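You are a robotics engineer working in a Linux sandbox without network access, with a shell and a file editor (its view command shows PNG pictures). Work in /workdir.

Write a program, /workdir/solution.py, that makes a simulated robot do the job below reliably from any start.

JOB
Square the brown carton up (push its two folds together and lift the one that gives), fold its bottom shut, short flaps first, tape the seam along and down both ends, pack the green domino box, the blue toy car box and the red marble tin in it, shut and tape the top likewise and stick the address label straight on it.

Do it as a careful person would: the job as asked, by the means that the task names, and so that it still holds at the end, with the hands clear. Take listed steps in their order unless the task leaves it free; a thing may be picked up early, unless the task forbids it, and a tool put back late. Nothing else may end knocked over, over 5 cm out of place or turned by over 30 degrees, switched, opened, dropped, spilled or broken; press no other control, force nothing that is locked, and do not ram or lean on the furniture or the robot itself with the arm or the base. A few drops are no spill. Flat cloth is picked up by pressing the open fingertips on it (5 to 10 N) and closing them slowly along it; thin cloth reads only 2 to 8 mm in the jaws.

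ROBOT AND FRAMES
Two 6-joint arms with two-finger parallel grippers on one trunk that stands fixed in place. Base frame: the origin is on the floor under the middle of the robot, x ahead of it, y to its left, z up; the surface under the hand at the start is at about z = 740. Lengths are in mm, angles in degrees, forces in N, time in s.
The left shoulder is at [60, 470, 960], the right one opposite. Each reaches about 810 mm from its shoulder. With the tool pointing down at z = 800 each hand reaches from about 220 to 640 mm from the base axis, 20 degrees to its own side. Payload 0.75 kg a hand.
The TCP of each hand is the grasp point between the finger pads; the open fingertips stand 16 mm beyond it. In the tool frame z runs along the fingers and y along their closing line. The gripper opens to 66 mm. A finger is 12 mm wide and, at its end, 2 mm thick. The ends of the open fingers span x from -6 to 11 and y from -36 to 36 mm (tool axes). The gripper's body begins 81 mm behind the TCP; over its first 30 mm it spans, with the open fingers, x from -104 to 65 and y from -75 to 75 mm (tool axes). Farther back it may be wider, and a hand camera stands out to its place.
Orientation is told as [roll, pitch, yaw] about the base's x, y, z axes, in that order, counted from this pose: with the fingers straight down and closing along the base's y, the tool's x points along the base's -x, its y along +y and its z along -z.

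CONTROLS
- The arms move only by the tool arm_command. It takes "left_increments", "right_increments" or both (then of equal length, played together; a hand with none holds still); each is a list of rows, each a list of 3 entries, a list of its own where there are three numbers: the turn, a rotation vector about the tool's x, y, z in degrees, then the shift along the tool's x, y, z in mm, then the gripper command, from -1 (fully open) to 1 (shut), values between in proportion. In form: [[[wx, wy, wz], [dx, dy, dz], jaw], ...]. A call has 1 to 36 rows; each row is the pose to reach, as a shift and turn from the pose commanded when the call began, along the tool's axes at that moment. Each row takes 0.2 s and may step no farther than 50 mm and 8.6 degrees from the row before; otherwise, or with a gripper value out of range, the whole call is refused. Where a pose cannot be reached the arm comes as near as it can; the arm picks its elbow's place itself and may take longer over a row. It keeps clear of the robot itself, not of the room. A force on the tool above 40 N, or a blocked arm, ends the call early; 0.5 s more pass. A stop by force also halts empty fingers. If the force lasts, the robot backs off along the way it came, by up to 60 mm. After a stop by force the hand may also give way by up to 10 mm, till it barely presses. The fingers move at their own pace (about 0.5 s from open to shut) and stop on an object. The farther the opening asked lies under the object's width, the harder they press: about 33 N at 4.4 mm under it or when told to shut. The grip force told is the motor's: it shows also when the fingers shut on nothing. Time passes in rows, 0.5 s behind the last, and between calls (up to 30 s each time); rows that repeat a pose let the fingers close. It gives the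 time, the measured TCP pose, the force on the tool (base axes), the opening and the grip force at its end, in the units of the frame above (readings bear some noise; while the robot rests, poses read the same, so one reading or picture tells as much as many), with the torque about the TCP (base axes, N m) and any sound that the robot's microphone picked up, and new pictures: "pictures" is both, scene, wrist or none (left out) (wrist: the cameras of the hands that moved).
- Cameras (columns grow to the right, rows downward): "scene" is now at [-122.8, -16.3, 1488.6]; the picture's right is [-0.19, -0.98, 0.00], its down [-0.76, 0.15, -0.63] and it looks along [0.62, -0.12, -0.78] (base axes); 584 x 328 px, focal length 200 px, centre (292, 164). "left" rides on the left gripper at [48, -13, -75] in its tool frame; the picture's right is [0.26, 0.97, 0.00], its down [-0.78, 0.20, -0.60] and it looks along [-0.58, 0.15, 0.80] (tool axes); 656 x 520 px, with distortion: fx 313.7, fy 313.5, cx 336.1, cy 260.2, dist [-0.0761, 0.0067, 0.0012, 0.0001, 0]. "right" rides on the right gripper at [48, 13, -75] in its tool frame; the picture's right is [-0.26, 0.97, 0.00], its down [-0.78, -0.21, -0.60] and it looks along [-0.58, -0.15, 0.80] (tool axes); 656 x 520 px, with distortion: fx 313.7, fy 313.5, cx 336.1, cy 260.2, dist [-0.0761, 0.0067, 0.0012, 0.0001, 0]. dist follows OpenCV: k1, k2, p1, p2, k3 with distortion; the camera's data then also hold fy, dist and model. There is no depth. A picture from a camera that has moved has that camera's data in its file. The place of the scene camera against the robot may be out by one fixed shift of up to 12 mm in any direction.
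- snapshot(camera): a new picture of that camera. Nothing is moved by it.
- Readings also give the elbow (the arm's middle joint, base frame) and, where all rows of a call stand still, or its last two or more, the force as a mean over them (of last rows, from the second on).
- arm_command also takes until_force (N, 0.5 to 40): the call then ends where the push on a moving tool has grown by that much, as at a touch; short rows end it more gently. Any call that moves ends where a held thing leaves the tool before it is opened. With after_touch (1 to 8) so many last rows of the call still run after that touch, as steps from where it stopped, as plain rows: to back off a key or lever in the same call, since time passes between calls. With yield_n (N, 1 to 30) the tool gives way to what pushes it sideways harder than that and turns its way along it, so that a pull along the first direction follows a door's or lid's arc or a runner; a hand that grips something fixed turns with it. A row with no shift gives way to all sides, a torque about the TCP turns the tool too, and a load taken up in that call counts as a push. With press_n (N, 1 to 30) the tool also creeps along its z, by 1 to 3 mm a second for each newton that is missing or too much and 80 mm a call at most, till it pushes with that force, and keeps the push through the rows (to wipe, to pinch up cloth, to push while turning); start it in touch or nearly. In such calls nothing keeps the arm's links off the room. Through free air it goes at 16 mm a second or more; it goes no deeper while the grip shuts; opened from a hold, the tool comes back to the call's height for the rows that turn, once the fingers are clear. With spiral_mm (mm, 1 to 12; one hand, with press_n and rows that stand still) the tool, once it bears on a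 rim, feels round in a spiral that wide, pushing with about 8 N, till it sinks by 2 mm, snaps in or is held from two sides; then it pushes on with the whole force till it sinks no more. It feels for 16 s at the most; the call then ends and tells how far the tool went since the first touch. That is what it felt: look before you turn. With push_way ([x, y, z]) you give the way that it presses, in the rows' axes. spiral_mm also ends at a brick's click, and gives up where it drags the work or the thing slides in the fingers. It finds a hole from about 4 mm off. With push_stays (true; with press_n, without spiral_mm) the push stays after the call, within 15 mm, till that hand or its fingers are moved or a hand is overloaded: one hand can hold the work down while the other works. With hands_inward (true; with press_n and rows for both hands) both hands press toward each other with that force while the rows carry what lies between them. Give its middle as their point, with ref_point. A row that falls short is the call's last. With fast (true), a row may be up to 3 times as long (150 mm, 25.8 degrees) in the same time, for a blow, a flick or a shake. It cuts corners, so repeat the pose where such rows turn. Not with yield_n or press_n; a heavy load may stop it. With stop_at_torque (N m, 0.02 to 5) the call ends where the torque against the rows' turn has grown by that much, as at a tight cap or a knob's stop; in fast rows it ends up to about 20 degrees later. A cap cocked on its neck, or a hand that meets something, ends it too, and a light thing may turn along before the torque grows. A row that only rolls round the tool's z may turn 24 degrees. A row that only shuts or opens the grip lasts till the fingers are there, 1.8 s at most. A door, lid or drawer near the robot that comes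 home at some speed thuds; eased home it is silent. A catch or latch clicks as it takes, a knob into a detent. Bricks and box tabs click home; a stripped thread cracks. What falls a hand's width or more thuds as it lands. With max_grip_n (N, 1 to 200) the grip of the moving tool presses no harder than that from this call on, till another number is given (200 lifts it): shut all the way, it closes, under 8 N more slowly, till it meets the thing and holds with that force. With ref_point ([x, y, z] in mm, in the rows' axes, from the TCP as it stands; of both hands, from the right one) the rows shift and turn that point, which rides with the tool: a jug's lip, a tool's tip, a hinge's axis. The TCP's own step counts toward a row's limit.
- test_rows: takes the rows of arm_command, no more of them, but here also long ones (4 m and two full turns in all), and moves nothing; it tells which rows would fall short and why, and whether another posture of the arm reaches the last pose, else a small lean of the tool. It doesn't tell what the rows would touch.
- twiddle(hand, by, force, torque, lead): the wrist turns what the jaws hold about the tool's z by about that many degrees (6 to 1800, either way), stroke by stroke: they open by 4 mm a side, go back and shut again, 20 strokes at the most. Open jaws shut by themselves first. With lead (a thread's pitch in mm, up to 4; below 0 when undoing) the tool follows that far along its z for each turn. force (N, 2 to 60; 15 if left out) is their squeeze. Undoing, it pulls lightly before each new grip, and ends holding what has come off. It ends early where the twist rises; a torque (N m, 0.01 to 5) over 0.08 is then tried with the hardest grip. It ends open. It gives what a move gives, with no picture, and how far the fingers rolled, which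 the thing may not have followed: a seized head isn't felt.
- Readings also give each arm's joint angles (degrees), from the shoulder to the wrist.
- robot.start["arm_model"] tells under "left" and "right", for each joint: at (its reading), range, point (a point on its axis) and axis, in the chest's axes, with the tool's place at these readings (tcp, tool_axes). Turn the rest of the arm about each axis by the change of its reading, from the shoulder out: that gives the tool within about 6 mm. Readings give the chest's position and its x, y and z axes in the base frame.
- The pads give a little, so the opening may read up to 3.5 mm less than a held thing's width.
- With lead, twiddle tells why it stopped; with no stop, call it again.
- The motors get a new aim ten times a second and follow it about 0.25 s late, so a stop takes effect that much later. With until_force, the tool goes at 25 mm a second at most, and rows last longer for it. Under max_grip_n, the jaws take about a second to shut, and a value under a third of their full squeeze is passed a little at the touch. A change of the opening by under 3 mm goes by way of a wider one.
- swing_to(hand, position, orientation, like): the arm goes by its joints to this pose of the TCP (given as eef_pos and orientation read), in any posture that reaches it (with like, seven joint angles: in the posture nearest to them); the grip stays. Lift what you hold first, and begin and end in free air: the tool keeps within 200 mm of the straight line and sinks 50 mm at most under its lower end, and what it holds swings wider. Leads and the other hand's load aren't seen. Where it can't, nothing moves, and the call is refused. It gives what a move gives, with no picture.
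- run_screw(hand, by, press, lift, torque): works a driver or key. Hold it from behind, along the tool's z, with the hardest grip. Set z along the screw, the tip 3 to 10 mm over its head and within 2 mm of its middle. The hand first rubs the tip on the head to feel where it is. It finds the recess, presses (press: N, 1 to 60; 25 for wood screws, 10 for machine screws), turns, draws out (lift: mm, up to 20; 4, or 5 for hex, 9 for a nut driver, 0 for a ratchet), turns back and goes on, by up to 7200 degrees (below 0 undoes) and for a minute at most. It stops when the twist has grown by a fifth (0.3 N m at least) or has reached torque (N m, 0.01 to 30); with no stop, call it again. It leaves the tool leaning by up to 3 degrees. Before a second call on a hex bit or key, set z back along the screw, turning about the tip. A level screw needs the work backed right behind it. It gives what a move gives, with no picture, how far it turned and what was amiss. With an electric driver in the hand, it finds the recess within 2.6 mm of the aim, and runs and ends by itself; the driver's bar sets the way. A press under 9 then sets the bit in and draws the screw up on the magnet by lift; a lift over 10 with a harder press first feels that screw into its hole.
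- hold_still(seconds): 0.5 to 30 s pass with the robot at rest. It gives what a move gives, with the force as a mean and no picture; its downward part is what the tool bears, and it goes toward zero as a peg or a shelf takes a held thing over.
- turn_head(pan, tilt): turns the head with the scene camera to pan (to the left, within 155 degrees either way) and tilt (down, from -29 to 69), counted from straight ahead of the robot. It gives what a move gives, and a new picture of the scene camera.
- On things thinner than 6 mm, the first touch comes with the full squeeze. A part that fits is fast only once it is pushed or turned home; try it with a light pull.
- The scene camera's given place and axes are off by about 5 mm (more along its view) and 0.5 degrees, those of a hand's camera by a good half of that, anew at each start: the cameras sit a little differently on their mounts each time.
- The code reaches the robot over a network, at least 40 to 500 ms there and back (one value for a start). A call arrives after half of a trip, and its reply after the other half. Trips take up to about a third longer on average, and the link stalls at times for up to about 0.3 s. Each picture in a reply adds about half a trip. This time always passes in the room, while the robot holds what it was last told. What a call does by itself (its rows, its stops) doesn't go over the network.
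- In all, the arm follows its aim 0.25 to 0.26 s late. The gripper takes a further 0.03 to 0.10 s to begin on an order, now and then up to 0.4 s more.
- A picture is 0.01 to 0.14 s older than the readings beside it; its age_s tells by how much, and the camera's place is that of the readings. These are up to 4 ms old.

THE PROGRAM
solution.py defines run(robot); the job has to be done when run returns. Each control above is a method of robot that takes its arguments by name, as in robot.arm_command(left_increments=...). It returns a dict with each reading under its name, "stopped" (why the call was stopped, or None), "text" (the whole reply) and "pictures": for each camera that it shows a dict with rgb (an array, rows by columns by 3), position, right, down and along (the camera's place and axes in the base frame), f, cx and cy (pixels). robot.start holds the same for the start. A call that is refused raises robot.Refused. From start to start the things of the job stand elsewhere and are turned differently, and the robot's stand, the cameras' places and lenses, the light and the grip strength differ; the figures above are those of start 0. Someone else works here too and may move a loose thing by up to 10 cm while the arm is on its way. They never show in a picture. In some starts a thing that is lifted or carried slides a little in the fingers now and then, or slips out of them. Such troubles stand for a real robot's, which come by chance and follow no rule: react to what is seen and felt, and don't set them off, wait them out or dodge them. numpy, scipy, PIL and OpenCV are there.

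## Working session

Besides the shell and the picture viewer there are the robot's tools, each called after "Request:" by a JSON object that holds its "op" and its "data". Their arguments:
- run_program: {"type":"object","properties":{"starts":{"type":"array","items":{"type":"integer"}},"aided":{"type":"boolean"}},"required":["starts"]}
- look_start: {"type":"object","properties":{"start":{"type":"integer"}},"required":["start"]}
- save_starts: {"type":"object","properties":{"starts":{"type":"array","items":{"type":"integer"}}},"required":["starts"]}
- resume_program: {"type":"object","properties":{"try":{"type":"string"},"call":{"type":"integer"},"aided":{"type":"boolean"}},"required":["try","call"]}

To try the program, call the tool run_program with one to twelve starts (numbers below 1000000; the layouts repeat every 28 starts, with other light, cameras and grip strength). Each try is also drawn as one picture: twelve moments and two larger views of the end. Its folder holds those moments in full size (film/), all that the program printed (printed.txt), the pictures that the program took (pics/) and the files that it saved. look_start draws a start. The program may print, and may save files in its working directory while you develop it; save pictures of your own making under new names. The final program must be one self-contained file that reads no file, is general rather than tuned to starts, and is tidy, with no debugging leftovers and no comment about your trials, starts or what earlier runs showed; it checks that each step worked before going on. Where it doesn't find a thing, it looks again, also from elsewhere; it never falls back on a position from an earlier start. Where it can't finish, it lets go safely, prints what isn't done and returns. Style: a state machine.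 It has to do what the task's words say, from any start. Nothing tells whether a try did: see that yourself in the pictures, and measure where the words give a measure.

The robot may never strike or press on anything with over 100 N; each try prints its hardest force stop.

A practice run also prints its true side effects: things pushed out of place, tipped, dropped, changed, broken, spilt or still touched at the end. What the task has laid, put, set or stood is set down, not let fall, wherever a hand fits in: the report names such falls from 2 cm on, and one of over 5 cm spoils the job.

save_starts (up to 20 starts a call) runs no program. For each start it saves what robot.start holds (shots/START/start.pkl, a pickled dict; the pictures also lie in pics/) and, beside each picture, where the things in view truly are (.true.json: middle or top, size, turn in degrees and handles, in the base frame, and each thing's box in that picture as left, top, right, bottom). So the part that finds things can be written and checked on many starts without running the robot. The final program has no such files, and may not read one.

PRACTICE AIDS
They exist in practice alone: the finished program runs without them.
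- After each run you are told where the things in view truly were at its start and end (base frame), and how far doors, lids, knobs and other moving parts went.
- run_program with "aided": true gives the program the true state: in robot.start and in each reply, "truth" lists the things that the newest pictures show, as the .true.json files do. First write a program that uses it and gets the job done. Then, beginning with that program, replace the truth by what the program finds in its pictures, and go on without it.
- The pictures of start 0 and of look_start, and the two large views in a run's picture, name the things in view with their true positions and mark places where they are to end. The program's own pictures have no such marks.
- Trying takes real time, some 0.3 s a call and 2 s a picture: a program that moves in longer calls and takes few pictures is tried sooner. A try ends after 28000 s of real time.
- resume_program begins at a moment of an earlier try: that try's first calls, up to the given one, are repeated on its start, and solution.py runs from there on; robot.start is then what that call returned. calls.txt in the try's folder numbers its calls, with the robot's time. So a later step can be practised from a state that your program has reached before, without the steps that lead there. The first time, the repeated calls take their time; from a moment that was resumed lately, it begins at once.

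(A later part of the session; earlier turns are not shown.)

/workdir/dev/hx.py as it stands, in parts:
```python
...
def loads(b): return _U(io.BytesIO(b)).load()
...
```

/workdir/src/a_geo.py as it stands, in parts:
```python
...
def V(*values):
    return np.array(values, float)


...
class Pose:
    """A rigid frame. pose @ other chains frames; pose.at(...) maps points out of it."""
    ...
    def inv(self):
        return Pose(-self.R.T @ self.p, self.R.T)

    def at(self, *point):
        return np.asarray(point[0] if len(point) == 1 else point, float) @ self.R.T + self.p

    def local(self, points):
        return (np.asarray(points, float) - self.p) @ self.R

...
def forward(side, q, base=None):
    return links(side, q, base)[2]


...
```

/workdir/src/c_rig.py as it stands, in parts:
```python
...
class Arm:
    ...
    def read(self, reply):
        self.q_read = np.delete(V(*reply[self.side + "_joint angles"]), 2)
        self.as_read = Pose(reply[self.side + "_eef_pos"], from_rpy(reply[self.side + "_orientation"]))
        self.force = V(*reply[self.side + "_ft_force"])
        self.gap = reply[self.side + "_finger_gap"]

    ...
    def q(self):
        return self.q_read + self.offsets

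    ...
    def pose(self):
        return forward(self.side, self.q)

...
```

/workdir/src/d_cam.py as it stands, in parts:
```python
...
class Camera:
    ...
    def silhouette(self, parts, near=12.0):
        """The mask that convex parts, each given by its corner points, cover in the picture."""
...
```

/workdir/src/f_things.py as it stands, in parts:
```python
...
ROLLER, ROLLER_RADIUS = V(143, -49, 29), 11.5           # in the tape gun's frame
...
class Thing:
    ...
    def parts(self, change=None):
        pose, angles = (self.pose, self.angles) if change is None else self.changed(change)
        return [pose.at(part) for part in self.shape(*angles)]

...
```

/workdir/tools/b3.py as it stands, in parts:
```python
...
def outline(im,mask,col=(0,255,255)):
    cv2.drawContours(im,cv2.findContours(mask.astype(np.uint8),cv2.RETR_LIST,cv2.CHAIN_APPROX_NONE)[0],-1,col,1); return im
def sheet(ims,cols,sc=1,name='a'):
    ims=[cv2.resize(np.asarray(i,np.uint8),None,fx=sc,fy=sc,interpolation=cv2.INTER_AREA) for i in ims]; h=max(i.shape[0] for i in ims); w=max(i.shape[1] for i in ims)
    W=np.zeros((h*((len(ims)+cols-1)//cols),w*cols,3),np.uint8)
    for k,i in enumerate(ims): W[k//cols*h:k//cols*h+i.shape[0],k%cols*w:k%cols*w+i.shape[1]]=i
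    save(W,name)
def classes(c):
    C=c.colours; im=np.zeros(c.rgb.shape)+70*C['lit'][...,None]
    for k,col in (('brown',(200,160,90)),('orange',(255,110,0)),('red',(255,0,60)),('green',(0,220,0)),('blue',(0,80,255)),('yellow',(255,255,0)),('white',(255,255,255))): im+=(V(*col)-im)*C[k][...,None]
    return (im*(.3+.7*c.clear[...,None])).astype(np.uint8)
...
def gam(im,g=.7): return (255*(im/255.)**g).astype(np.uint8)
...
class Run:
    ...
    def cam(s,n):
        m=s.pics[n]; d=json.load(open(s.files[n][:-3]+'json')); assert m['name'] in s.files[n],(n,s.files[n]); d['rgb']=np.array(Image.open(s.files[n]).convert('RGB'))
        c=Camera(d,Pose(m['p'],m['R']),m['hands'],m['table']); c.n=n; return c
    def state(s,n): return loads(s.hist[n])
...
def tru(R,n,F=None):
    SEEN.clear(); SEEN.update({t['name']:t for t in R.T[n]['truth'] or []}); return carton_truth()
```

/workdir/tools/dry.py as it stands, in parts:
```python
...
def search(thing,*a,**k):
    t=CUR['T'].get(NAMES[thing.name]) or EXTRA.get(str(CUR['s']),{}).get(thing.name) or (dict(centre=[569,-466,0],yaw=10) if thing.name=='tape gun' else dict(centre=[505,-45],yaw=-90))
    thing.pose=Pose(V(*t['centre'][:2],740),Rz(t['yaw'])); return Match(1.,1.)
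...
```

```bash
cd /workdir; cat > tools/log <<'E'
#!/bin/bash
# log RUN [starts..]: condensed logs (good fits left out)
r=$1; shift; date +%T
for d in $(if [ $# = 0 ]; then ls -d /workdir/runs/${r}_*; else for s in $@; do echo /workdir/runs/${r}_start$s; done; fi); do echo "-- ${d##*/}"
grep -v '^ *$' $d/printed.txt | python3 -c "
import sys,re
for l in sys.stdin:
    l=l.rstrip(); m=re.search(r'(confirm|has_moved) .* q([-\d.]+) s([\d.]+) d \[([^\]]*)\] \[([^\]]*)\]',l)
    if m and float(m[2])>.72 and max(abs(int(x)) for x in m[4].split())<9 and max(abs(int(x)) for x in m[5].split())<5: continue
    if '== calibrate' in l or '== survey' in l: continue
    l=re.sub(r' \(the readings are.*|; the commanded pose.*| rw=\d+| bw=\d+|\.0(?= )| tilt 9?0(?= )| yaw','',l); print(re.sub(r' +',' ',l).replace('[ ','[').replace('| truth','|')[:${W:-170}])
"; done
E
chmod +x tools/log; tools/log 064
```

```text
23:19:19
-- 064_start25
#54 t119 == lift_fold [505 -41] -90 [2] | [505 -45 742] -90 lw=2
#80 t162 == square [504 -53] -90 [18] | [504 -56 742] -90 lw=18
#99 t217 confirm carton q0.94 s0.86 d [-184 0 0] [0 0 -1] [19]
square: the carton does not stay square
#99 t217 == recover [504 15] -91 [19] | [505 11 742] -91 lw=19
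#106 t231 == square [505 15] -91 [19] | [505 11 742] -91 lw=19
#125 t286 confirm carton q0.94 s0.90 d [-158 11 0] [0 0 -3] [19]
square: the carton does not stay square
#125 t286 == recover [516 57] -94 [19] | [516 53 742] -94 lb=0 lt=1 lw=19
#132 t300 == square [516 57] -94 [19] | [516 53 742] -94 lb=0 lt=1 lw=19
#139 t313 ! square:1397 move>run stopped in row 6 (left hand): the force on the tool passed its limit at 40 N
square: stopped in row 6 (left hand): the force on the tool passed its limit at 40 N
#139 t313 == recover [516 57] -94 [19] | [516 53 742] -94 lb=0 lt=1 lw=19
#151 t332 == square [516 57] -94 [19] | [516 53 742] -94 lb=0 lt=1 lw=19
#170 t387 confirm carton q0.94 s0.89 d [-162 15 0] [0 0 -4] [17]
square: the carton does not stay square
#170 t387 == recover [535 102] -98 [17] | [536 99 742] -98 lb=1 lt=1 lw=17
#170 t387 end
-- 064_start7
#49 t127 == lift_fold [428 -64] -90 [2] | [426 -65 742] -90 lw=2
#73 t173 == square [427 -75] -90 [17] | [425 -75 742] -90 lw=17
#92 t234 confirm carton q0.83 s0.87 d [-180 13 0] [0 0 -2] [45]
square: the carton does not stay square
#92 t234 == recover [440 -13] -92 [45] | [436 -11 742] -92 fb=1 lt=1 lw=45
#99 t251 == square [438 -11] -92 [45] | [436 -11 742] -92 fb=1 lt=1 lw=45
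#118 t310 == stand_up [440 -89] -94 [88] | [438 -90 742] -94 fb=1 lt=1 lw=88
#133 t350 == fold_bottom_ends [377 -58] -90 [1 4 2 1 3] | [288 -60 876] -90 bt=2 fb=1 lt=1 lw=89
#138 t367 ! fold_bottom_ends:1520 pinch_ends>move stopped in row 4 (left hand): the held thing left the tool
#139 t368 ! fold_bottom_ends:1520 pinch_ends>move stopped (left hand): the held thing left the tool
#141 t371 ! fold_bottom_ends:1520 pinch_ends>move stopped in row 1 (right hand): the held thing left the tool
#152 t393 == fold_bottom_sides [393 -56] -37 [3 95 95 -1 3] | [333 -124 876] -37 fb=1 ft=1 lb=105 lt=1 lw=88 rb=106
#166 t433 == hold_shut [393 -53] -38 [2 90 90 39 50] | [334 -123 876] -38 bb=47 fb=47 ft=2 lb=93 lt=1 lw=89 rb=98
#179 t464 confirm carton q0.67 s0.79 d [0 -2 0] [0 0 2] [4 90 90 93 55]
hold_shut: the flaps are not held down
#179 t464 == recover [391 -55] -36 [4 90 90 93 55] | [329 -128 876] -38 bb=91 bt=-3 fb=91 ft=6 lb=103 lt=1 lw=89 rb=101
#187 t485 confirm carton q0.85 s0.95 d [-14 0 0] [0 0 0] [4 90 90 52 55]
#187 t485 == hold_shut [380 -46] -36 [4 90 90 52 55] | [322 -114 876] -37 bb=54 fb=54 ft=1 lb=93 lt=1 lw=88 rb=97
#200 t516 confirm carton q0.66 s0.81 d [-1 -2 0] [0 0 2] [5 90 90 92 89]
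#200 t516 == fetch_gun [378 -47] -34 [5 90 90 90 90] | [318 -120 876] -37 bb=90 bt=-3 fb=90 ft=6 lb=99 lt=1 lw=88 rb=97
#211 t543 == tape [378 -47] -34 [5 90 90 90 90] | [318 -120 876] -36 bb=90 bt=-3 fb=90 ft=6 lb=99 lt=1 lw=88 rb=97
#235 t609 ! tape:1633 roll>move heard: snap
#244 t633 == check_tape [378 -47] -34 [5 90 90 90 90] | [321 -114 876] -36 bb=90 fb=90 ft=1 lb=93 lt=1 lw=88 rb=97
The seam is not taped.
#253 t659 == hold_shut [378 -45] -35 [4 90 90 93 143] | [321 -114 876] -36 bb=90 fb=90 ft=1 lb=93 lt=1 lw=88 rb=97
#266 t691 == fetch_gun [376 -45] -35 [4 90 90 90 90] | [319 -117 876] -36 bb=90 bt=-3 fb=90 ft=4 lb=94 lt=1 lw=88 rb=97
#275 t716 == tape [376 -45] -35 [4 90 90 90 90] | [319 -117 876] -36 bb=90 bt=-2 fb=90 ft=4 lb=94 lt=1 lw=88 rb=97
#301 t785 ! tape:1635 move>run heard: snap
#309 t806 == check_tape [376 -45] -35 [4 90 90 90 90] | [323 -108 876] -35 bb=90 bt=2 fb=90 ft=-1 lb=93 lt=1 lw=88 rb=97
#318 t829 == turn_over [379 -40] -35 [4 90 90 90 90] | [323 -108 876] -35 bb=90 bt=2 fb=90 ft=-1 lb=93 lt=1 lw=88 rb=97
#335 t882 == pack [397 -61] -35 [0 0 4 -3 5] | [344 -133 792] 144 bb=90 bt=1 fb=90 ft=-1 lb=90 lt=1 lw=88 rb=94
#340 t894 has_moved domino box q0.82 s0.98 d [-30 1 0] [0 0 0]
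#343 t901 confirm domino box q0.99 s0.86 d [29 -2 0] [0 0 0]
#346 t907 has_moved domino box q0.83 s0.98 d [-28 1 0] [0 0 0]
#349 t914 confirm domino box q0.99 s0.87 d [29 -1 0] [0 0 0]
#352 t920 has_moved domino box q0.85 s0.97 d [-22 1 0] [0 0 0]
#355 t927 confirm domino box q0.99 s0.88 d [22 -2 0] [0 0 0]
#358 t933 has_moved domino box q0.80 s0.98 d [-40 1 0] [0 0 0]
pack: the domino box could not be picked up
#359 t936 == recover [397 -61] -35 [0 0 4 -3 5] | [344 -133 792] 144 bb=90 bt=1 fb=90 ft=-1 lb=90 lt=1 lw=88 rb=94
#366 t950 == pack [397 -62] -35 [0 -1 4 -1 6] | [344 -133 792] 144 bb=90 bt=1 fb=90 ft=-1 lb=90 lt=1 lw=88 rb=94
#368 t955 confirm domino box q0.99 s0.82 d [40 -1 0] [0 0 0]
#371 t961 has_moved domino box q0.84 s0.97 d [-25 1 0] [0 0 0]
#374 t968 confirm domino box q0.98 s0.87 d [25 -1 0] [0 0 0]
#377 t974 has_moved domino box q0.83 s0.98 d [-30 2 0] [0 0 0]
#380 t981 confirm domino box q0.99 s0.85 d [31 -3 0] [0 0 0]
#383 t987 has_moved domino box q0.83 s0.98 d [-29 2 0] [0 0 0]
#386 t994 confirm domino box q0.98 s0.86 d [28 -1 0] [0 0 0]
#389 t1000 has_moved domino box q0.82 s0.98 d [-30 1 0] [0 0 0]
pack: the domino box could not be picked up
#390 t1003 == recover [397 -62] -35 [0 -1 4 -1 6] | [344 -133 792] 144 bb=90 bt=1 fb=90 ft=-1 lb=90 lt=1 lw=88 rb=94
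#390 t1003 end
-- 064_start8
#49 t116 == lift_fold [386 -125] -91 [2] | [384 -123 742] -91 lw=2
#73 t157 == square [391 -134] -92 [15] | [389 -133 742] -92 lw=15
#79 t174 ! square:1398 move>run stopped in row 25 (left hand): the force on the tool passed its limit at 40 N
square: stopped in row 25 (left hand): the force on the tool passed its limit at 40 N
#79 t174 == recover [391 -134] -92 [15] | [402 -227 754] -96 tilt 6 lw=59
#90 t194 confirm carton q0.91 s0.77 d [57 22 0] [0 0 1] [22]
#90 t194 == square [411 -192] -91 [22] | [408 -190 742] -90 lw=22
#99 t214 ! square:1400 move>run stopped in row 3 (right hand): the force on the tool passed its limit at 42 N
square: stopped in row 3 (right hand): the force on the tool passed its limit at 42 N
#99 t214 == recover [410 -260] -91 [88] | [424 -236 754] -94 tilt 6 lw=56
#110 t236 confirm carton q0.90 s0.82 d [-67 13 0] [0 0 -2] [22]
#110 t236 == square [424 -194] -92 [22] | [420 -190 742] -92 lw=22
#131 t299 confirm carton q0.91 s0.90 d [-195 13 0] [0 0 -4] [17]
square: the carton does not stay square
#131 t299 == recover [443 -45] -96 [17] | [420 -190 742] -92 lw=17
#138 t315 == square [443 -43] -96 [18] | [441 -41 742] -96 lw=17
#141 t323 ! square:1394 move>run stopped in row 2 (left hand): the force on the tool passed its limit at 40 N
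square: stopped in row 2 (left hand): the force on the tool passed its limit at 40 N
#141 t323 == recover [443 -43] -96 [18] | [441 -41 742] -96 lw=17
#141 t323 end
```

```bash
cd /workdir; cat >> tools/b3.py <<'E'
def showt(R,a,b,frame=None,sides=('left','right'),pt=(0,0,16)):
    F=frame or Pose(*R.T[a]['things']['carton'][:2])
    for n in range(a,b+1):
        t=R.T[n]; out='%d %s'%(n,t['where'][t['where'].index(':')+1:][:11])
        for s in sides:
            A=t['arms'][s]; f=lambda v:' '.join('%.0f'%x for x in np.round(v)+0.)
            p=F.local(forward(s,A['q']).at(*pt)); out+=' |%s d %s F %s'%(f(p),f(p-F.local(forward(s,A['goal']).at(*pt))),f(F.R.T@A['force']))+(' g%.0f'%A['gap'] if .6<A['gap']<64 else '')
        print(out,'|',re.sub(r' rw=\d+| bw=\d+|\.0(?= )| yaw|tilt ','',re.sub(' +',' ',tru(R,n))))
E
cat > /tmp/t.py <<'E'
exec(open('/workdir/tools/b3.py').read())
R=Run('064/25'); showt(R,61,74); showt(R,85,93)
R=Run('064/7'); showt(R,77,87); showt(R,104,113)
R=Run('064/8'); showt(R,77,79)
E
python3 /tmp/t.py
```

```text
61 1355 move>r |-129 2 1 d -3 2 2 F -8 -9 3 |300 2 3 d 4 2 2 F 3 -7 2 | [505 -45 742] -90 0 lw=2
62 1356 press> |-121 -2 3 d 5 -2 3 F -32 -9 4 |295 3 2 d -1 3 1 F 28 -9 2 | [505 -47 742] -90 0 lw=2
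63 1358 bend>m |-120 -1 3 d 5 -1 3 F -32 -10 3 |293 4 25 d -3 4 4 F 24 0 -1 | [506 -48 742] -90 0 lw=10
64 1358 bend>m |-118 0 3 d 2 0 3 F -25 -10 2 |290 3 54 d -5 3 6 F 17 -1 -1 | [507 -51 742] -90 0 lw=20
65 1358 bend>m |-112 0 2 d 2 0 3 F -21 -9 2 |286 1 73 d -7 1 6 F 11 2 0 | [506 -56 742] -90 0 lw=26
66 1358 bend>m |-106 -1 2 d 1 -1 0 F -17 -10 2 |286 1 88 d -5 1 3 F 8 -2 -2 | [505 -64 742] -90 0 lw=33
67 1361 bend>m |-95 -1 3 d 1 -1 -2 F -2 9 3 |283 0 106 d -5 0 2 F 6 -1 -3 | [504 -74 742] -90 0 lw=40
68 1361 bend>m |-70 -2 9 d 1 -2 -2 F -12 -9 1 |278 0 137 d -3 0 2 F 4 -1 -3 | [ 504 -100 745] -90 2 lw=56
69 1361 bend>m |-41 -2 10 d 0 -2 -2 F -1 1 1 |269 1 157 d -2 1 3 F 2 -2 -4 | [ 504 -128 747] -90 2 lw=71
70 1361 bend>m |-19 -2 10 d 0 -2 -4 F -1 1 1 |263 0 165 d -1 0 3 F 2 -2 -2 | [ 505 -149 747] -90 2 lw=81
71 1361 bend>m |-50 -2 9 d 1 -2 -2 F -3 -1 -4 |273 0 151 d -1 0 2 F 1 1 4 | [ 504 -120 746] -90 2 lw=66
72 1361 bend>m |-78 -2 9 d 2 -2 -2 F 5 9 -4 |282 0 125 d -1 0 0 F 1 2 2 | [504 -91 742] -90 0 lw=49
73 1361 bend>m |-101 -2 6 d 2 -2 3 F 7 8 -4 |289 0 93 d -1 0 1 F 0 2 2 | [504 -70 742] -90 0 lw=34
74 1361 bend>m |-118 1 3 d 2 1 3 F 8 10 -3 |296 1 48 d 1 1 1 F 0 2 3 | [504 -56 742] -90 0 lw=18
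85 1397 move>r |-129 3 3 d -3 3 3 F -11 -10 8 |244 -2 58 d 0 -2 -2 F 0 -3 2 | [504 -56 742] -90 0 lw=18
86 1398 move>r |-30 20 12 d -23 20 -2 F -23 -10 9 |239 7 156 d 17 7 6 F 13 -2 2 | [ 517 -148 754] -92 6 lw=59
87 1400 move>r |-30 22 12 d -23 22 -2 F -23 -10 8 |239 12 153 d 22 12 11 F 22 -2 15 | [ 520 -148 753] -91 5 lw=59
88 1401 move>r |-92 1 123 d -1 1 -2 F 6 7 -3 |217 1 143 d -1 1 0 F 1 1 1 | [508 -94 756] -91 7 lw=42
89 1402 park>t |-520 -64 302 d 1 -1 -2 F 0 -2 -3 |217 1 142 d 0 1 -1 F 1 -1 1 | [508 -93 755] -91 6 lw=41
90 1404 move>r |-520 -63 303 d 1 -1 0 F -1 -1 -2 |133 0 98 d 0 0 -1 F 5 -8 2 | [505 11 742] -90 0 lw=39
91 1405 move>r |-521 -63 304 d 0 0 0 F 0 0 -1 |216 0 153 d -1 0 2 F -2 7 -2 | [505 11 742] -91 0 lw=19
92 1404 move>r |-521 -63 304 d 0 0 0 F 0 1 0 |133 1 99 d 0 1 0 F 3 -7 1 | [505 11 742] -91 0 lw=19
93 1405 move>r |-521 -63 304 d 0 0 1 F 0 1 0 |222 1 158 d 0 1 2 F -1 6 -1 | [505 11 742] -91 0 lw=19
77 1396 check_ |-136 -1 14 d -2 -1 -1 F 0 1 3 |276 -1 57 d 1 -1 0 F 1 2 2 | [425 -75 742] -90 0 lw=17
78 1397 move>r |-129 1 2 d -3 1 2 F -10 -7 7 |245 -2 55 d 0 -2 -2 F 0 3 -3 | [425 -75 742] -90 0 lw=17
79 1398 move>r |-16 5 7 d -10 5 -7 F -11 -6 2 |226 2 154 d 4 2 4 F 4 -1 -1 | [ 427 -182 745] -90 1 lw=82
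80 1400 move>r |-14 4 6 d -8 4 -8 F -8 -4 -1 |220 4 154 d 2 4 11 F 7 -1 19 | [ 427 -184 745] -89 2 lw=87
81 1401 move>r |-91 0 125 d 0 0 0 F 4 4 -4 |218 5 152 d 0 5 10 F 5 -1 16 | [ 427 -183 742] -89 0 lw=85
82 1402 park>t |-544 15 307 d -1 1 1 F 0 5 3 |218 4 152 d 0 4 10 F 4 0 16 | [ 427 -182 742] -89 0 lw=85
83 1404 move>r |-544 14 306 d -1 1 0 F 0 3 1 |114 12 145 d -19 12 47 F -5 -6 34 | [ 435 -137 742] -89 0 lw=111
84 1405 move>r |-544 14 306 d -1 0 1 F 0 2 1 |218 0 153 d 1 0 2 F 0 2 2 | [ 431 -133 742] -90 0 fb=1 lw=65
85 1404 move>r |-544 14 306 d -1 1 1 F 0 2 1 |134 0 99 d 1 0 0 F 5 -6 3 | [437 -11 743] -91 0 fb=1 lw=40
86 1405 move>r |-544 14 306 d -1 1 1 F 0 2 0 |222 0 157 d 0 0 1 F -2 0 2 | [436 -11 742] -92 0 fb=1 lw=45
87 1406 move>r |-544 14 306 d -1 0 1 F 0 1 0 |284 0 209 d 0 0 1 F -2 0 -4 | [436 -11 742] -92 0 fb=1 lw=45
104 1397 move>r |-125 0 8 d 1 0 0 F -4 -6 3 |196 0 121 d 0 0 -1 F 2 -5 1 | [436 -11 742] -92 0 lt=1 lw=45
105 1398 move>r |-46 5 12 d -7 5 -3 F -9 -6 3 |193 3 154 d 3 3 4 F 4 0 -1 | [437 -89 742] -92 0 lt=1 lw=83
106 1400 move>r |-43 4 12 d -4 4 -3 F -7 -5 2 |183 3 153 d -3 3 10 F 3 -6 12 | [436 -94 742] -92 0 lt=1 lw=90
107 1401 move>r |-123 0 125 d 0 0 0 F 3 6 -3 |181 4 153 d -4 4 11 F 3 -5 12 | [436 -94 742] -92 0 lt=1 lw=91
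108 1402 park>t |-478 -16 306 d 0 -1 1 F -1 3 1 |181 4 153 d -4 4 10 F 3 -4 11 | [437 -93 742] -92 0 fb=1 lt=1 lw=91
109 1404 move>r |-478 -16 306 d 0 -1 1 F -1 1 1 |97 4 108 d -3 4 17 F 8 -7 18 | [439 -96 742] -92 0 fb=1 lw=135
110 1405 move>r |-478 -16 306 d 0 0 1 F -1 1 0 |184 -1 153 d -1 -1 3 F -1 5 -2 | [437 -96 742] -93 0 fb=1 lt=1 lw=95
111 1404 move>r |-478 -16 307 d 0 0 1 F -1 1 0 |98 4 108 d -2 4 16 F 10 -8 18 | [439 -96 742] -93 0 fb=1 lt=1 lw=135
112 1405 move>r |-478 -16 307 d 0 0 1 F 0 0 1 |190 0 157 d -1 0 2 F -3 6 -1 | [438 -90 742] -94 0 fb=1 lt=1 lw=88
113 1406 move>r |-478 -16 307 d 0 0 1 F 1 1 0 |252 0 209 d 0 0 1 F -1 -1 -4 | [438 -90 742] -94 0 fb=1 lw=88
77 1396 check_ |-134 -1 14 d 0 -1 0 F 2 2 2 |278 -1 52 d 1 -1 1 F 1 0 3 | [ 389 -133 742] -92 0 lw=15
78 1397 move>r |-128 2 2 d -2 2 3 F -9 -7 3 |246 0 53 d 0 0 2 F 2 4 -4 | [ 389 -133 742] -92 0 lw=15
79 1398 move>r |-29 28 9 d -24 28 -6 F -5 -4 3 |241 9 156 d 18 9 6 F 4 0 2 | [ 402 -227 754] -96 6 lw=59
```

```bash
cd /workdir; cat >> tools/b3.py <<'E'
def fitview(R,n,k=0,which='after'):
    f=[f for f in R.fits if f['n']==n][k]; t=loads(f[which]); out=[]
    for p in f['pics']:
        c=R.cam(p); im=outline(gam(c.rgb),c.silhouette(t.parts())); cv2.putText(im,str(p),(5,30),0,1,(255,0,0),2); out.append(im[30:550,250:906] if im.shape[1]>700 else im)
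    return out
E
cat > /tmp/t.py <<'E'
exec(open('/workdir/tools/b3.py').read())
R=Run('064/7'); print([(n,p['name']) for n,p in R.pics.items() if 170<n<345])
ims=fitview(R,340)+[classes(R.cam(340))]+fitview(R,179)+fitview(R,200)[:1]
ims+=[gam(R.cam(n).rgb) for n in R.pics if 249<n<254 or 314<n<319]
sheet(ims,3,.8)
E
python3 /tmp/t.py
```

```text
[(178, 'right'), (179, 'scene'), (184, 'left'), (186, 'right'), (187, 'scene'), (189, 'right'), (191, 'scene'), (199, 'right'), (200, 'scene'), (202, 'right'), (206, 'right'), (246, 'left'), (248, 'right'), (249, 'scene'), (251, 'right'), (253, 'right'), (255, 'right'), (257, 'scene'), (265, 'right'), (266, 'scene'), (268, 'right'), (271, 'right'), (311, 'left'), (313, 'right'), (314, 'scene'), (316, 'right'), (318, 'right'), (322, 'scene'), (332, 'left'), (334, 'right'), (335, 'scene'), (337, 'left'), (340, 'left'), (343, 'left')]
```

View /workdir/view/a.png

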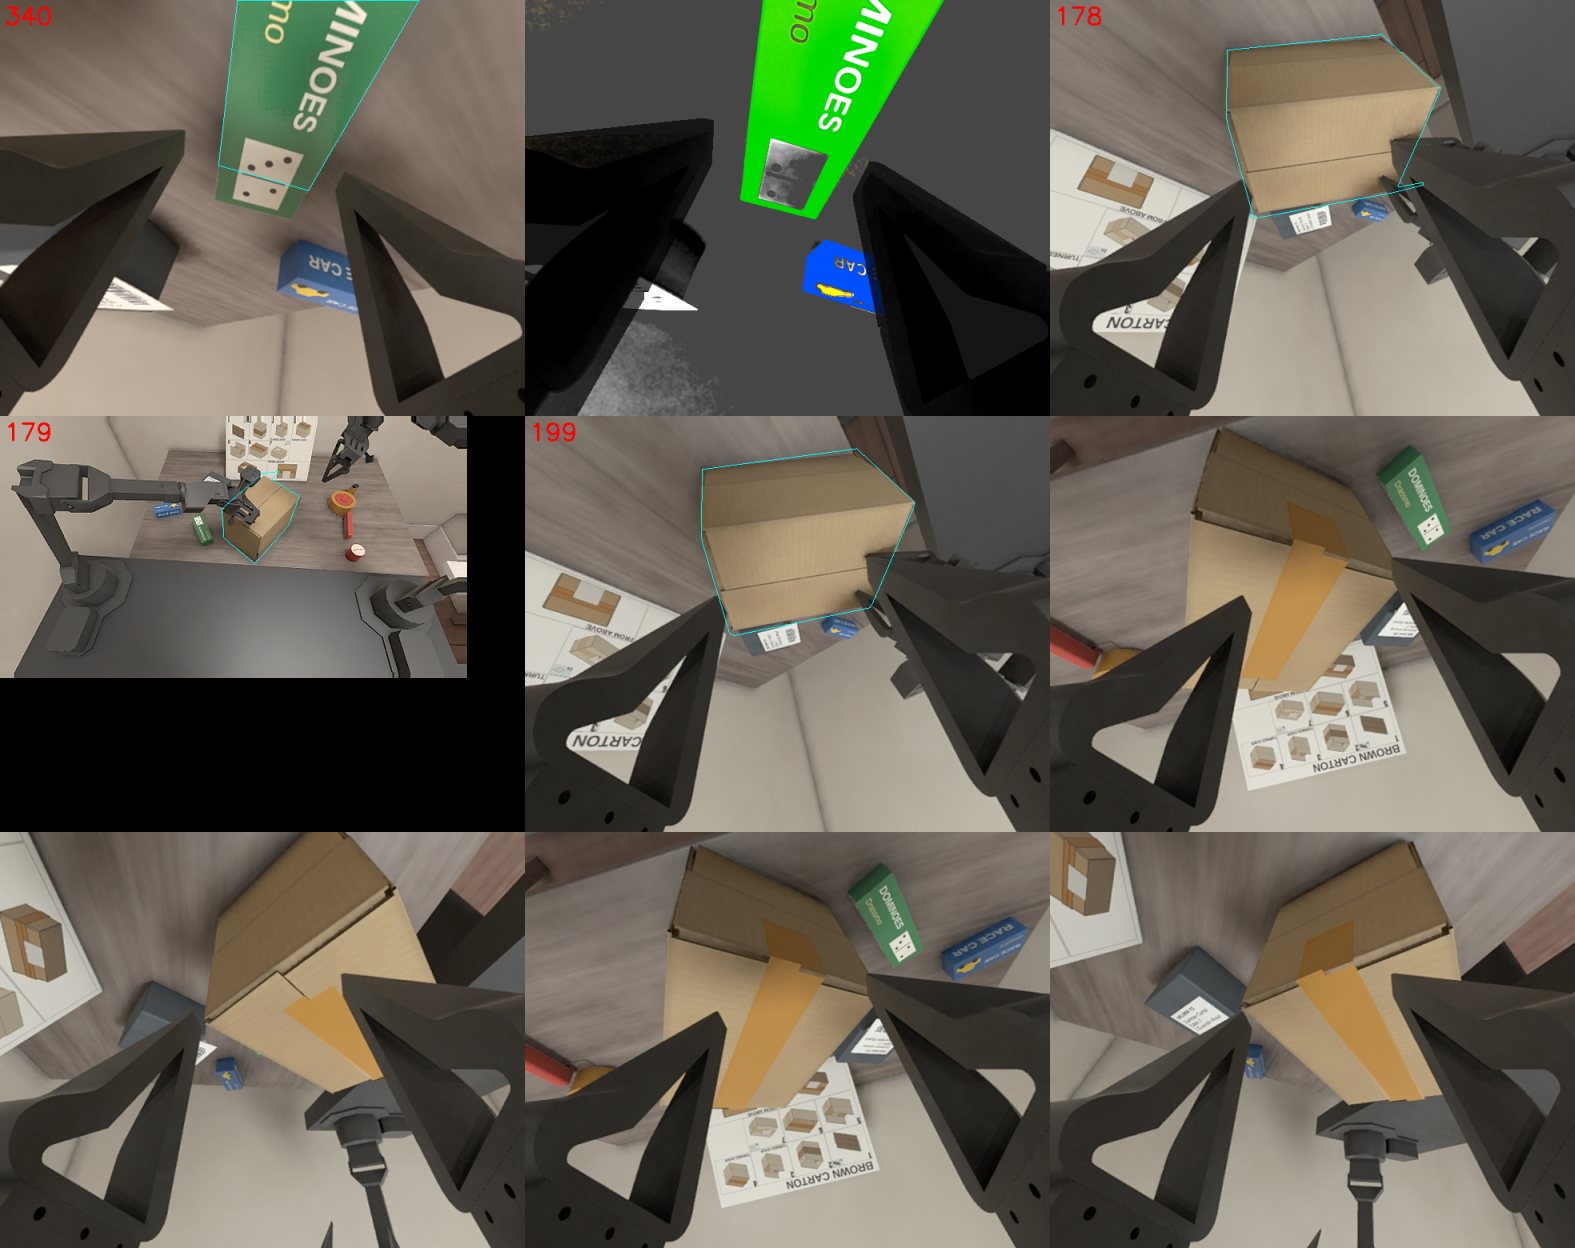

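```bash
cd /workdir; cat >> tools/b3.py <<'E'
def showroll(R,a,b):
    S=R.state(a); F=S['job']['carton'].pose; hold=S['job']['right'].hold; top=S['job']['crease']+1.75
    for n in range(a+1,b+1):
        t=R.T[n]; A=t['arms']['right']; f=lambda v:' '.join('%.0f'%x for x in np.round(v)+0.)
        G=F.inv()@forward('right',A['q'])@hold; p=G.at(ROLLER); g=(F.inv()@forward('right',A['goal'])@hold).at(ROLLER)
        T={x['name']:x for x in t['truth'] or []}; tg=T.get('red tape gun'); c=T.get('brown carton')
        print(n,t['where'][t['where'].index(':')+1:][:9],f(p-V(0,0,top)),'d',f(p-g),'F',f(F.R.T@A['force']),'pitch %.0f'%np.degrees(np.arctan2(-G.R[2,0],G.R[0,0])),'g%.1f'%A['gap'],*(['gun err',f(F.local(tg['centre'])-G.at(0,0,29))] if tg else []),*(['c',f(F.local(c['centre'])),c['yaw']] if c else []),*t['extra'])
E
cat > /tmp/t.py <<'E'
exec(open('/workdir/tools/b3.py').read())
R=Run('064/7'); showroll(R,211,238); showroll(R,275,288); showt(R,202,211,frame=Pose(*R.T[203]['things']['tape gun'][:2]),sides=['right'])
E
python3 /tmp/t.py | cut -c1-130; cat dev/e37.py | cut -c1-240 | head -50
```

```text
212 1608 trav 170 -17 -1 d 2 -1 -2 F -6 -5 -6 pitch 133 g21.9 gun err -1 1 0 c -8 -94 136 -36.0
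213 1608 trav 162 1 31 d 2 1 1 F -5 -5 -7 pitch 134 g21.9 gun err 0 1 0 c -8 -94 136 -36.0
214 1611 roll 160 0 -44 d 0 0 -2 F 1 0 -2 pitch 134 g21.9 gun err 0 0 0 c -8 -94 136 -36.0
215 1612 roll 136 0 -45 d 1 0 -3 F 10 8 -5 pitch 135 g21.9 gun err 0 1 -1 c -8 -94 136 -36.0
216 1613 roll 134 2 -46 d -1 2 -4 F 15 7 -4 pitch 134 g21.9 gun err 1 1 -1 c -8 -94 136 -36.0
217 1614 roll 135 -2 -77 d 1 -2 -13 F 7 0 -1 pitch 133 g21.9 gun err 0 2 0 c -8 -94 136 -36.0
218 1615 roll 135 1 -48 d 0 1 -4 F 5 0 -8 pitch 133 g21.9 gun err 0 1 0 c -8 -94 136 -36.0
219 1616 roll 135 1 -7 d 0 1 -2 F 5 0 -8 pitch 133 g21.9 gun err 0 2 0 c -8 -94 136 -36.0
220 1618 roll 119 3 18 d -12 3 4 F 0 1 -8 pitch 135 g21.9 gun err 0 0 0 c -8 -94 136 -36.0
221 1620 roll 101 -1 10 d -8 -1 -2 F 8 8 1 pitch 121 g21.8 gun err -1 1 0 c -8 -94 136 -36.0
222 1621 roll 71 -2 9 d -9 -2 -3 F 5 6 5 pitch 101 g21.8 gun err -1 1 1 c -8 -94 136 -36.0 heard: rip
223 1622 roll 8 -2 9 d -7 -2 0 F 3 6 6 pitch 96 g21.8 gun err -1 2 1 c -8 -94 136 -36.0 heard: rip, rip
224 1623 hold 7 -2 8 d -8 -2 0 F 2 6 6 pitch 96 g21.8 gun err -1 1 1 c -8 -94 136 -36.0
225 1623 hold 5 -1 10 d -10 -1 1 F 2 4 5 pitch 96 g21.8 gun err 0 1 0 c -9 -91 136 -36.0
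226 1623 hold 6 -2 9 d -9 -2 0 F 2 4 4 pitch 96 g21.8 gun err -1 1 0 c -9 -91 136 -36.0
227 1623 hold 6 -2 9 d -9 -2 0 F 2 5 3 pitch 96 g21.8 gun err -1 1 0 c -9 -91 136 -36.0
228 1624 roll -56 -4 9 d -6 -4 0 F 1 -4 -1 pitch 85 g21.8 gun err 0 1 0 c -9 -91 136 -36.0 heard: rip, rip, rip
229 1625 roll -109 -1 9 d 4 -1 0 F 4 -5 2 pitch 58 g21.8 gun err -1 1 2 c -9 -91 136 -36.0 heard: rip, rip, rip
230 1627 roll -145 -6 -12 d -8 -6 -18 F 5 -7 -6 pitch 39 g21.8 gun err -2 0 1 c -9 -91 136 -36.0
231 1629 roll -135 -1 -25 d 1 -1 -11 F 4 -7 -4 pitch 27 g21.8 gun err -1 0 1 c -8 -91 136 -36.0
232 1630 roll -134 -1 -41 d 1 -1 -11 F -13 9 -5 pitch 30 g21.9 gun err -1 0 1 c -8 -91 136 -36.0 heard: rip
233 1631 roll -134 -2 -71 d 0 -2 -11 F -12 7 -6 pitch 34 g21.8 gun err -1 0 1 c -8 -90 136 -36.0
234 1632 roll -133 0 -68 d 1 0 -6 F -10 7 -4 pitch 41 g21.8 gun err -2 0 1 c -8 -90 136 -36.0
235 1633 roll -143 2 -59 d -8 2 3 F -10 7 0 pitch 60 g21.9 gun err -1 -1 1 c -8 -90 136 -36.0 heard: snap
236 1634 roll -162 0 -63 d -3 0 -3 F 5 -7 -6 pitch 56 g21.9 gun err -1 0 1 c -8 -90 136 -36.0
237 1635 move -171 -1 57 d -2 -1 -3 F 7 -8 -9 pitch 55 g21.9 gun err -1 -1 1 c -8 -90 136 -36.0
238 1636 pres -172 -1 57 d -3 -1 -3 F 5 -7 -8 pitch 56 g21.9 gun err -2 0 1 c -8 -90 136 -36.0
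276 1608 trav 162 0 29 d 2 0 -1 F -11 -8 -8 pitch 135 g21.8 gun err -1 -1 -1 c -6 -92 136 -36.0
277 1608 trav 161 0 25 d 1 0 -5 F 10 7 -2 pitch 135 g21.8 gun err -1 -1 -1 c -6 -92 136 -36.0
278 1611 roll 162 1 -44 d 2 1 -2 F 2 1 -2 pitch 135 g21.8 gun err -1 -1 -1 c -6 -92 136 -36.0
279 1612 roll 136 1 -44 d 1 1 -2 F 10 8 -6 pitch 135 g21.8 gun err -1 -1 -1 c -6 -92 136 -36.0
280 1613 roll 136 1 -45 d 1 1 -3 F 14 7 -4 pitch 133 g21.8 gun err -1 -1 -1 c -6 -92 136 -36.0 heard: rip
281 1614 roll 136 -1 -74 d 0 -1 -10 F 3 -3 -2 pitch 133 g21.8 gun err -1 -1 -1 c -6 -92 136 -36.0
282 1615 roll 136 1 -46 d 0 1 -2 F 4 0 -8 pitch 133 g21.8 gun err -1 -1 -1 c -6 -92 136 -36.0
283 1616 roll 136 1 -6 d 0 1 -1 F 5 0 -8 pitch 133 g21.8 gun err -1 0 0 c -6 -92 136 -36.0 heard: rip
284 1618 roll 121 3 18 d -12 3 5 F 0 0 -8 pitch 135 g21.8 gun err -1 -1 -1 c -6 -92 136 -36.0 heard: rip
285 1620 roll 101 -1 11 d -8 -1 -1 F 7 7 2 pitch 121 g21.8 gun err -1 -1 -1 c -6 -92 136 -36.0
286 1621 roll 71 -1 10 d -9 -1 -1 F 5 7 5 pitch 101 g21.8 gun err -1 0 -1 c -6 -92 136 -36.0 heard: rip, rip
287 1622 roll 8 -1 10 d -7 -1 0 F 2 6 4 pitch 96 g21.8 gun err -1 -1 0 c -6 -92 136 -36.0 heard: rip, rip
288 1623 hold 7 -2 10 d -8 -2 0 F 4 5 7 pitch 96 g21.8 gun err -1 0 0 c -6 -92 136 -36.0
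202 1590 pick_u |-21 -11 171 d 2 -1 0 F 6 1 2 | [ 318 -120 876] -37 90 bb=90 bt=-3 fb=90 ft=6 lb=99 lt=1 lw=88 rb=97
203 1590 pick_u |-27 -14 80 d 0 2 1 F 1 1 0 | [ 318 -120 876] -37 90 bb=90 bt=-3 fb=90 ft=6 lb=99 lt=1 lw=88 rb=97
204 1590 pick_u |-28 -17 73 d -1 -1 -1 F -5 -1 3 | [ 318 -120 876] -37 90 bb=90 bt=-3 fb=90 ft=6 lb=99 lt=1 lw=88 rb=97
205 1590 pick_u |-26 -14 73 d 1 1 0 F 3 1 -1 | [ 318 -120 876] -37 90 bb=90 bt=-3 fb=90 ft=6 lb=99 lt=1 lw=88 rb=97
206 1590 pick_u |-26 -14 73 d 1 1 0 F 3 1 -1 | [ 318 -120 876] -37 90 bb=90 bt=-3 fb=90 ft=6 lb=99 lt=1 lw=88 rb=97
207 1590 pick_u |-27 -14 8 d 1 2 1 F -5 -1 2 g44 | [ 318 -120 876] -37 90 bb=90 bt=-3 fb=90 ft=6 lb=99 lt=1 lw=88 rb=97
208 1590 pick_u |-28 -16 6 d 0 0 -1 F -1 1 -1 g44 | [ 318 -120 876] -37 90 bb=90 bt=-3 fb=90 ft=6 lb=99 lt=1 lw=88 rb=97
209 1590 pick_u |-29 -17 6 d 0 -1 -1 F 2 -1 0 g22 | [ 318 -120 876] -37 90 bb=90 bt=-3 fb=90 ft=6 lb=99 lt=1 lw=88 rb=97
210 1590 pick_u |-28 -16 26 d -1 0 -1 F 4 2 -9 g22 | [ 318 -120 876] -37 90 bb=90 bt=-3 fb=90 ft=6 lb=99 lt=1 lw=88 rb=97
211 1590 pick_u |-28 -16 77 d -2 -1 -1 F 6 1 -8 g22 | [ 318 -120 876] -36 90 bb=90 bt=-3 fb=90 ft=6 lb=99 lt=1 lw=88 rb=97
def main(robot):
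    g = resumed(robot); L, R = g.arms
    K = Pose((410, -81.5, 740), Rz(-40)); carton_block(K, 108); u, w = K.R[:, 0], K.R[:, 1]
    LB = Pose((579, 170, 815), Rz(-119)); g.things['feeder'] = Block(LB, (-60, -27, -75), (60, 92, 1))
    def lab(tag):
        t = tr().get('address label'); print(tag, '#%d' % g.calls, *([K.local(t['centre']), t['size'], round(wrap(t['yaw'] - K.yaw)), t['tilt'], t['foot_top_z']] if t else []), 'gap', L.gap, 'F', L.force.round())
    g.grip({L: OPEN}); snap(L, 'lab1')
    def pinch(F, p, back=0): return tip(F.at(0, -36, -3), F.R @ Rx(-p) @ Rz(18) @ axes(V(0, 1, 0), x=V(1, 0, 0))).shifted(0, 0, -back)
    g.travel(R, best_look(R, K.at(60, 10, 230), LB.at(0, -20, 0)))
    g.travel(L, pinch(LB, 25, 45), pinch(LB, 25)); g.grip({L: jaw_for(30)}); g.settle(L); snap(L, 'ready')
    g.move({L: pinch(LB, 25)}, step=6); g.settle(L); show('at', L); snap(L, 'at'); snap(R, 'at'); lab('at')
    g.grip({L: SHUT}); snap(R, 'shut'); lab('shut')
    g.move({L: L.goal + 15 * UP}, step=3); snap(R, 'up15'); lab('up15')
    g.move({L: L.goal + 30 * UP - 15 * LB.R[:, 1]}, step=5); snap(R, 'up45'); lab('up45')
    g.move({L: L.goal + 60 * UP - 30 * LB.R[:, 1]}, step=10); snap(R, 'up105'); lab('up105')
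    g.travel(R, best_look(R, K.at(-10, -220, 190), K.at(-10, -30, 120)))
    T = K @ Pose((0, -30, 105), Rz(-90))
    g.move({L: pinch(T + 85 * UP, 22)}); g.settle(L); snap(R, 'over'); lab('over'); snap('scene', 'over'); snap(L, 'over')
```

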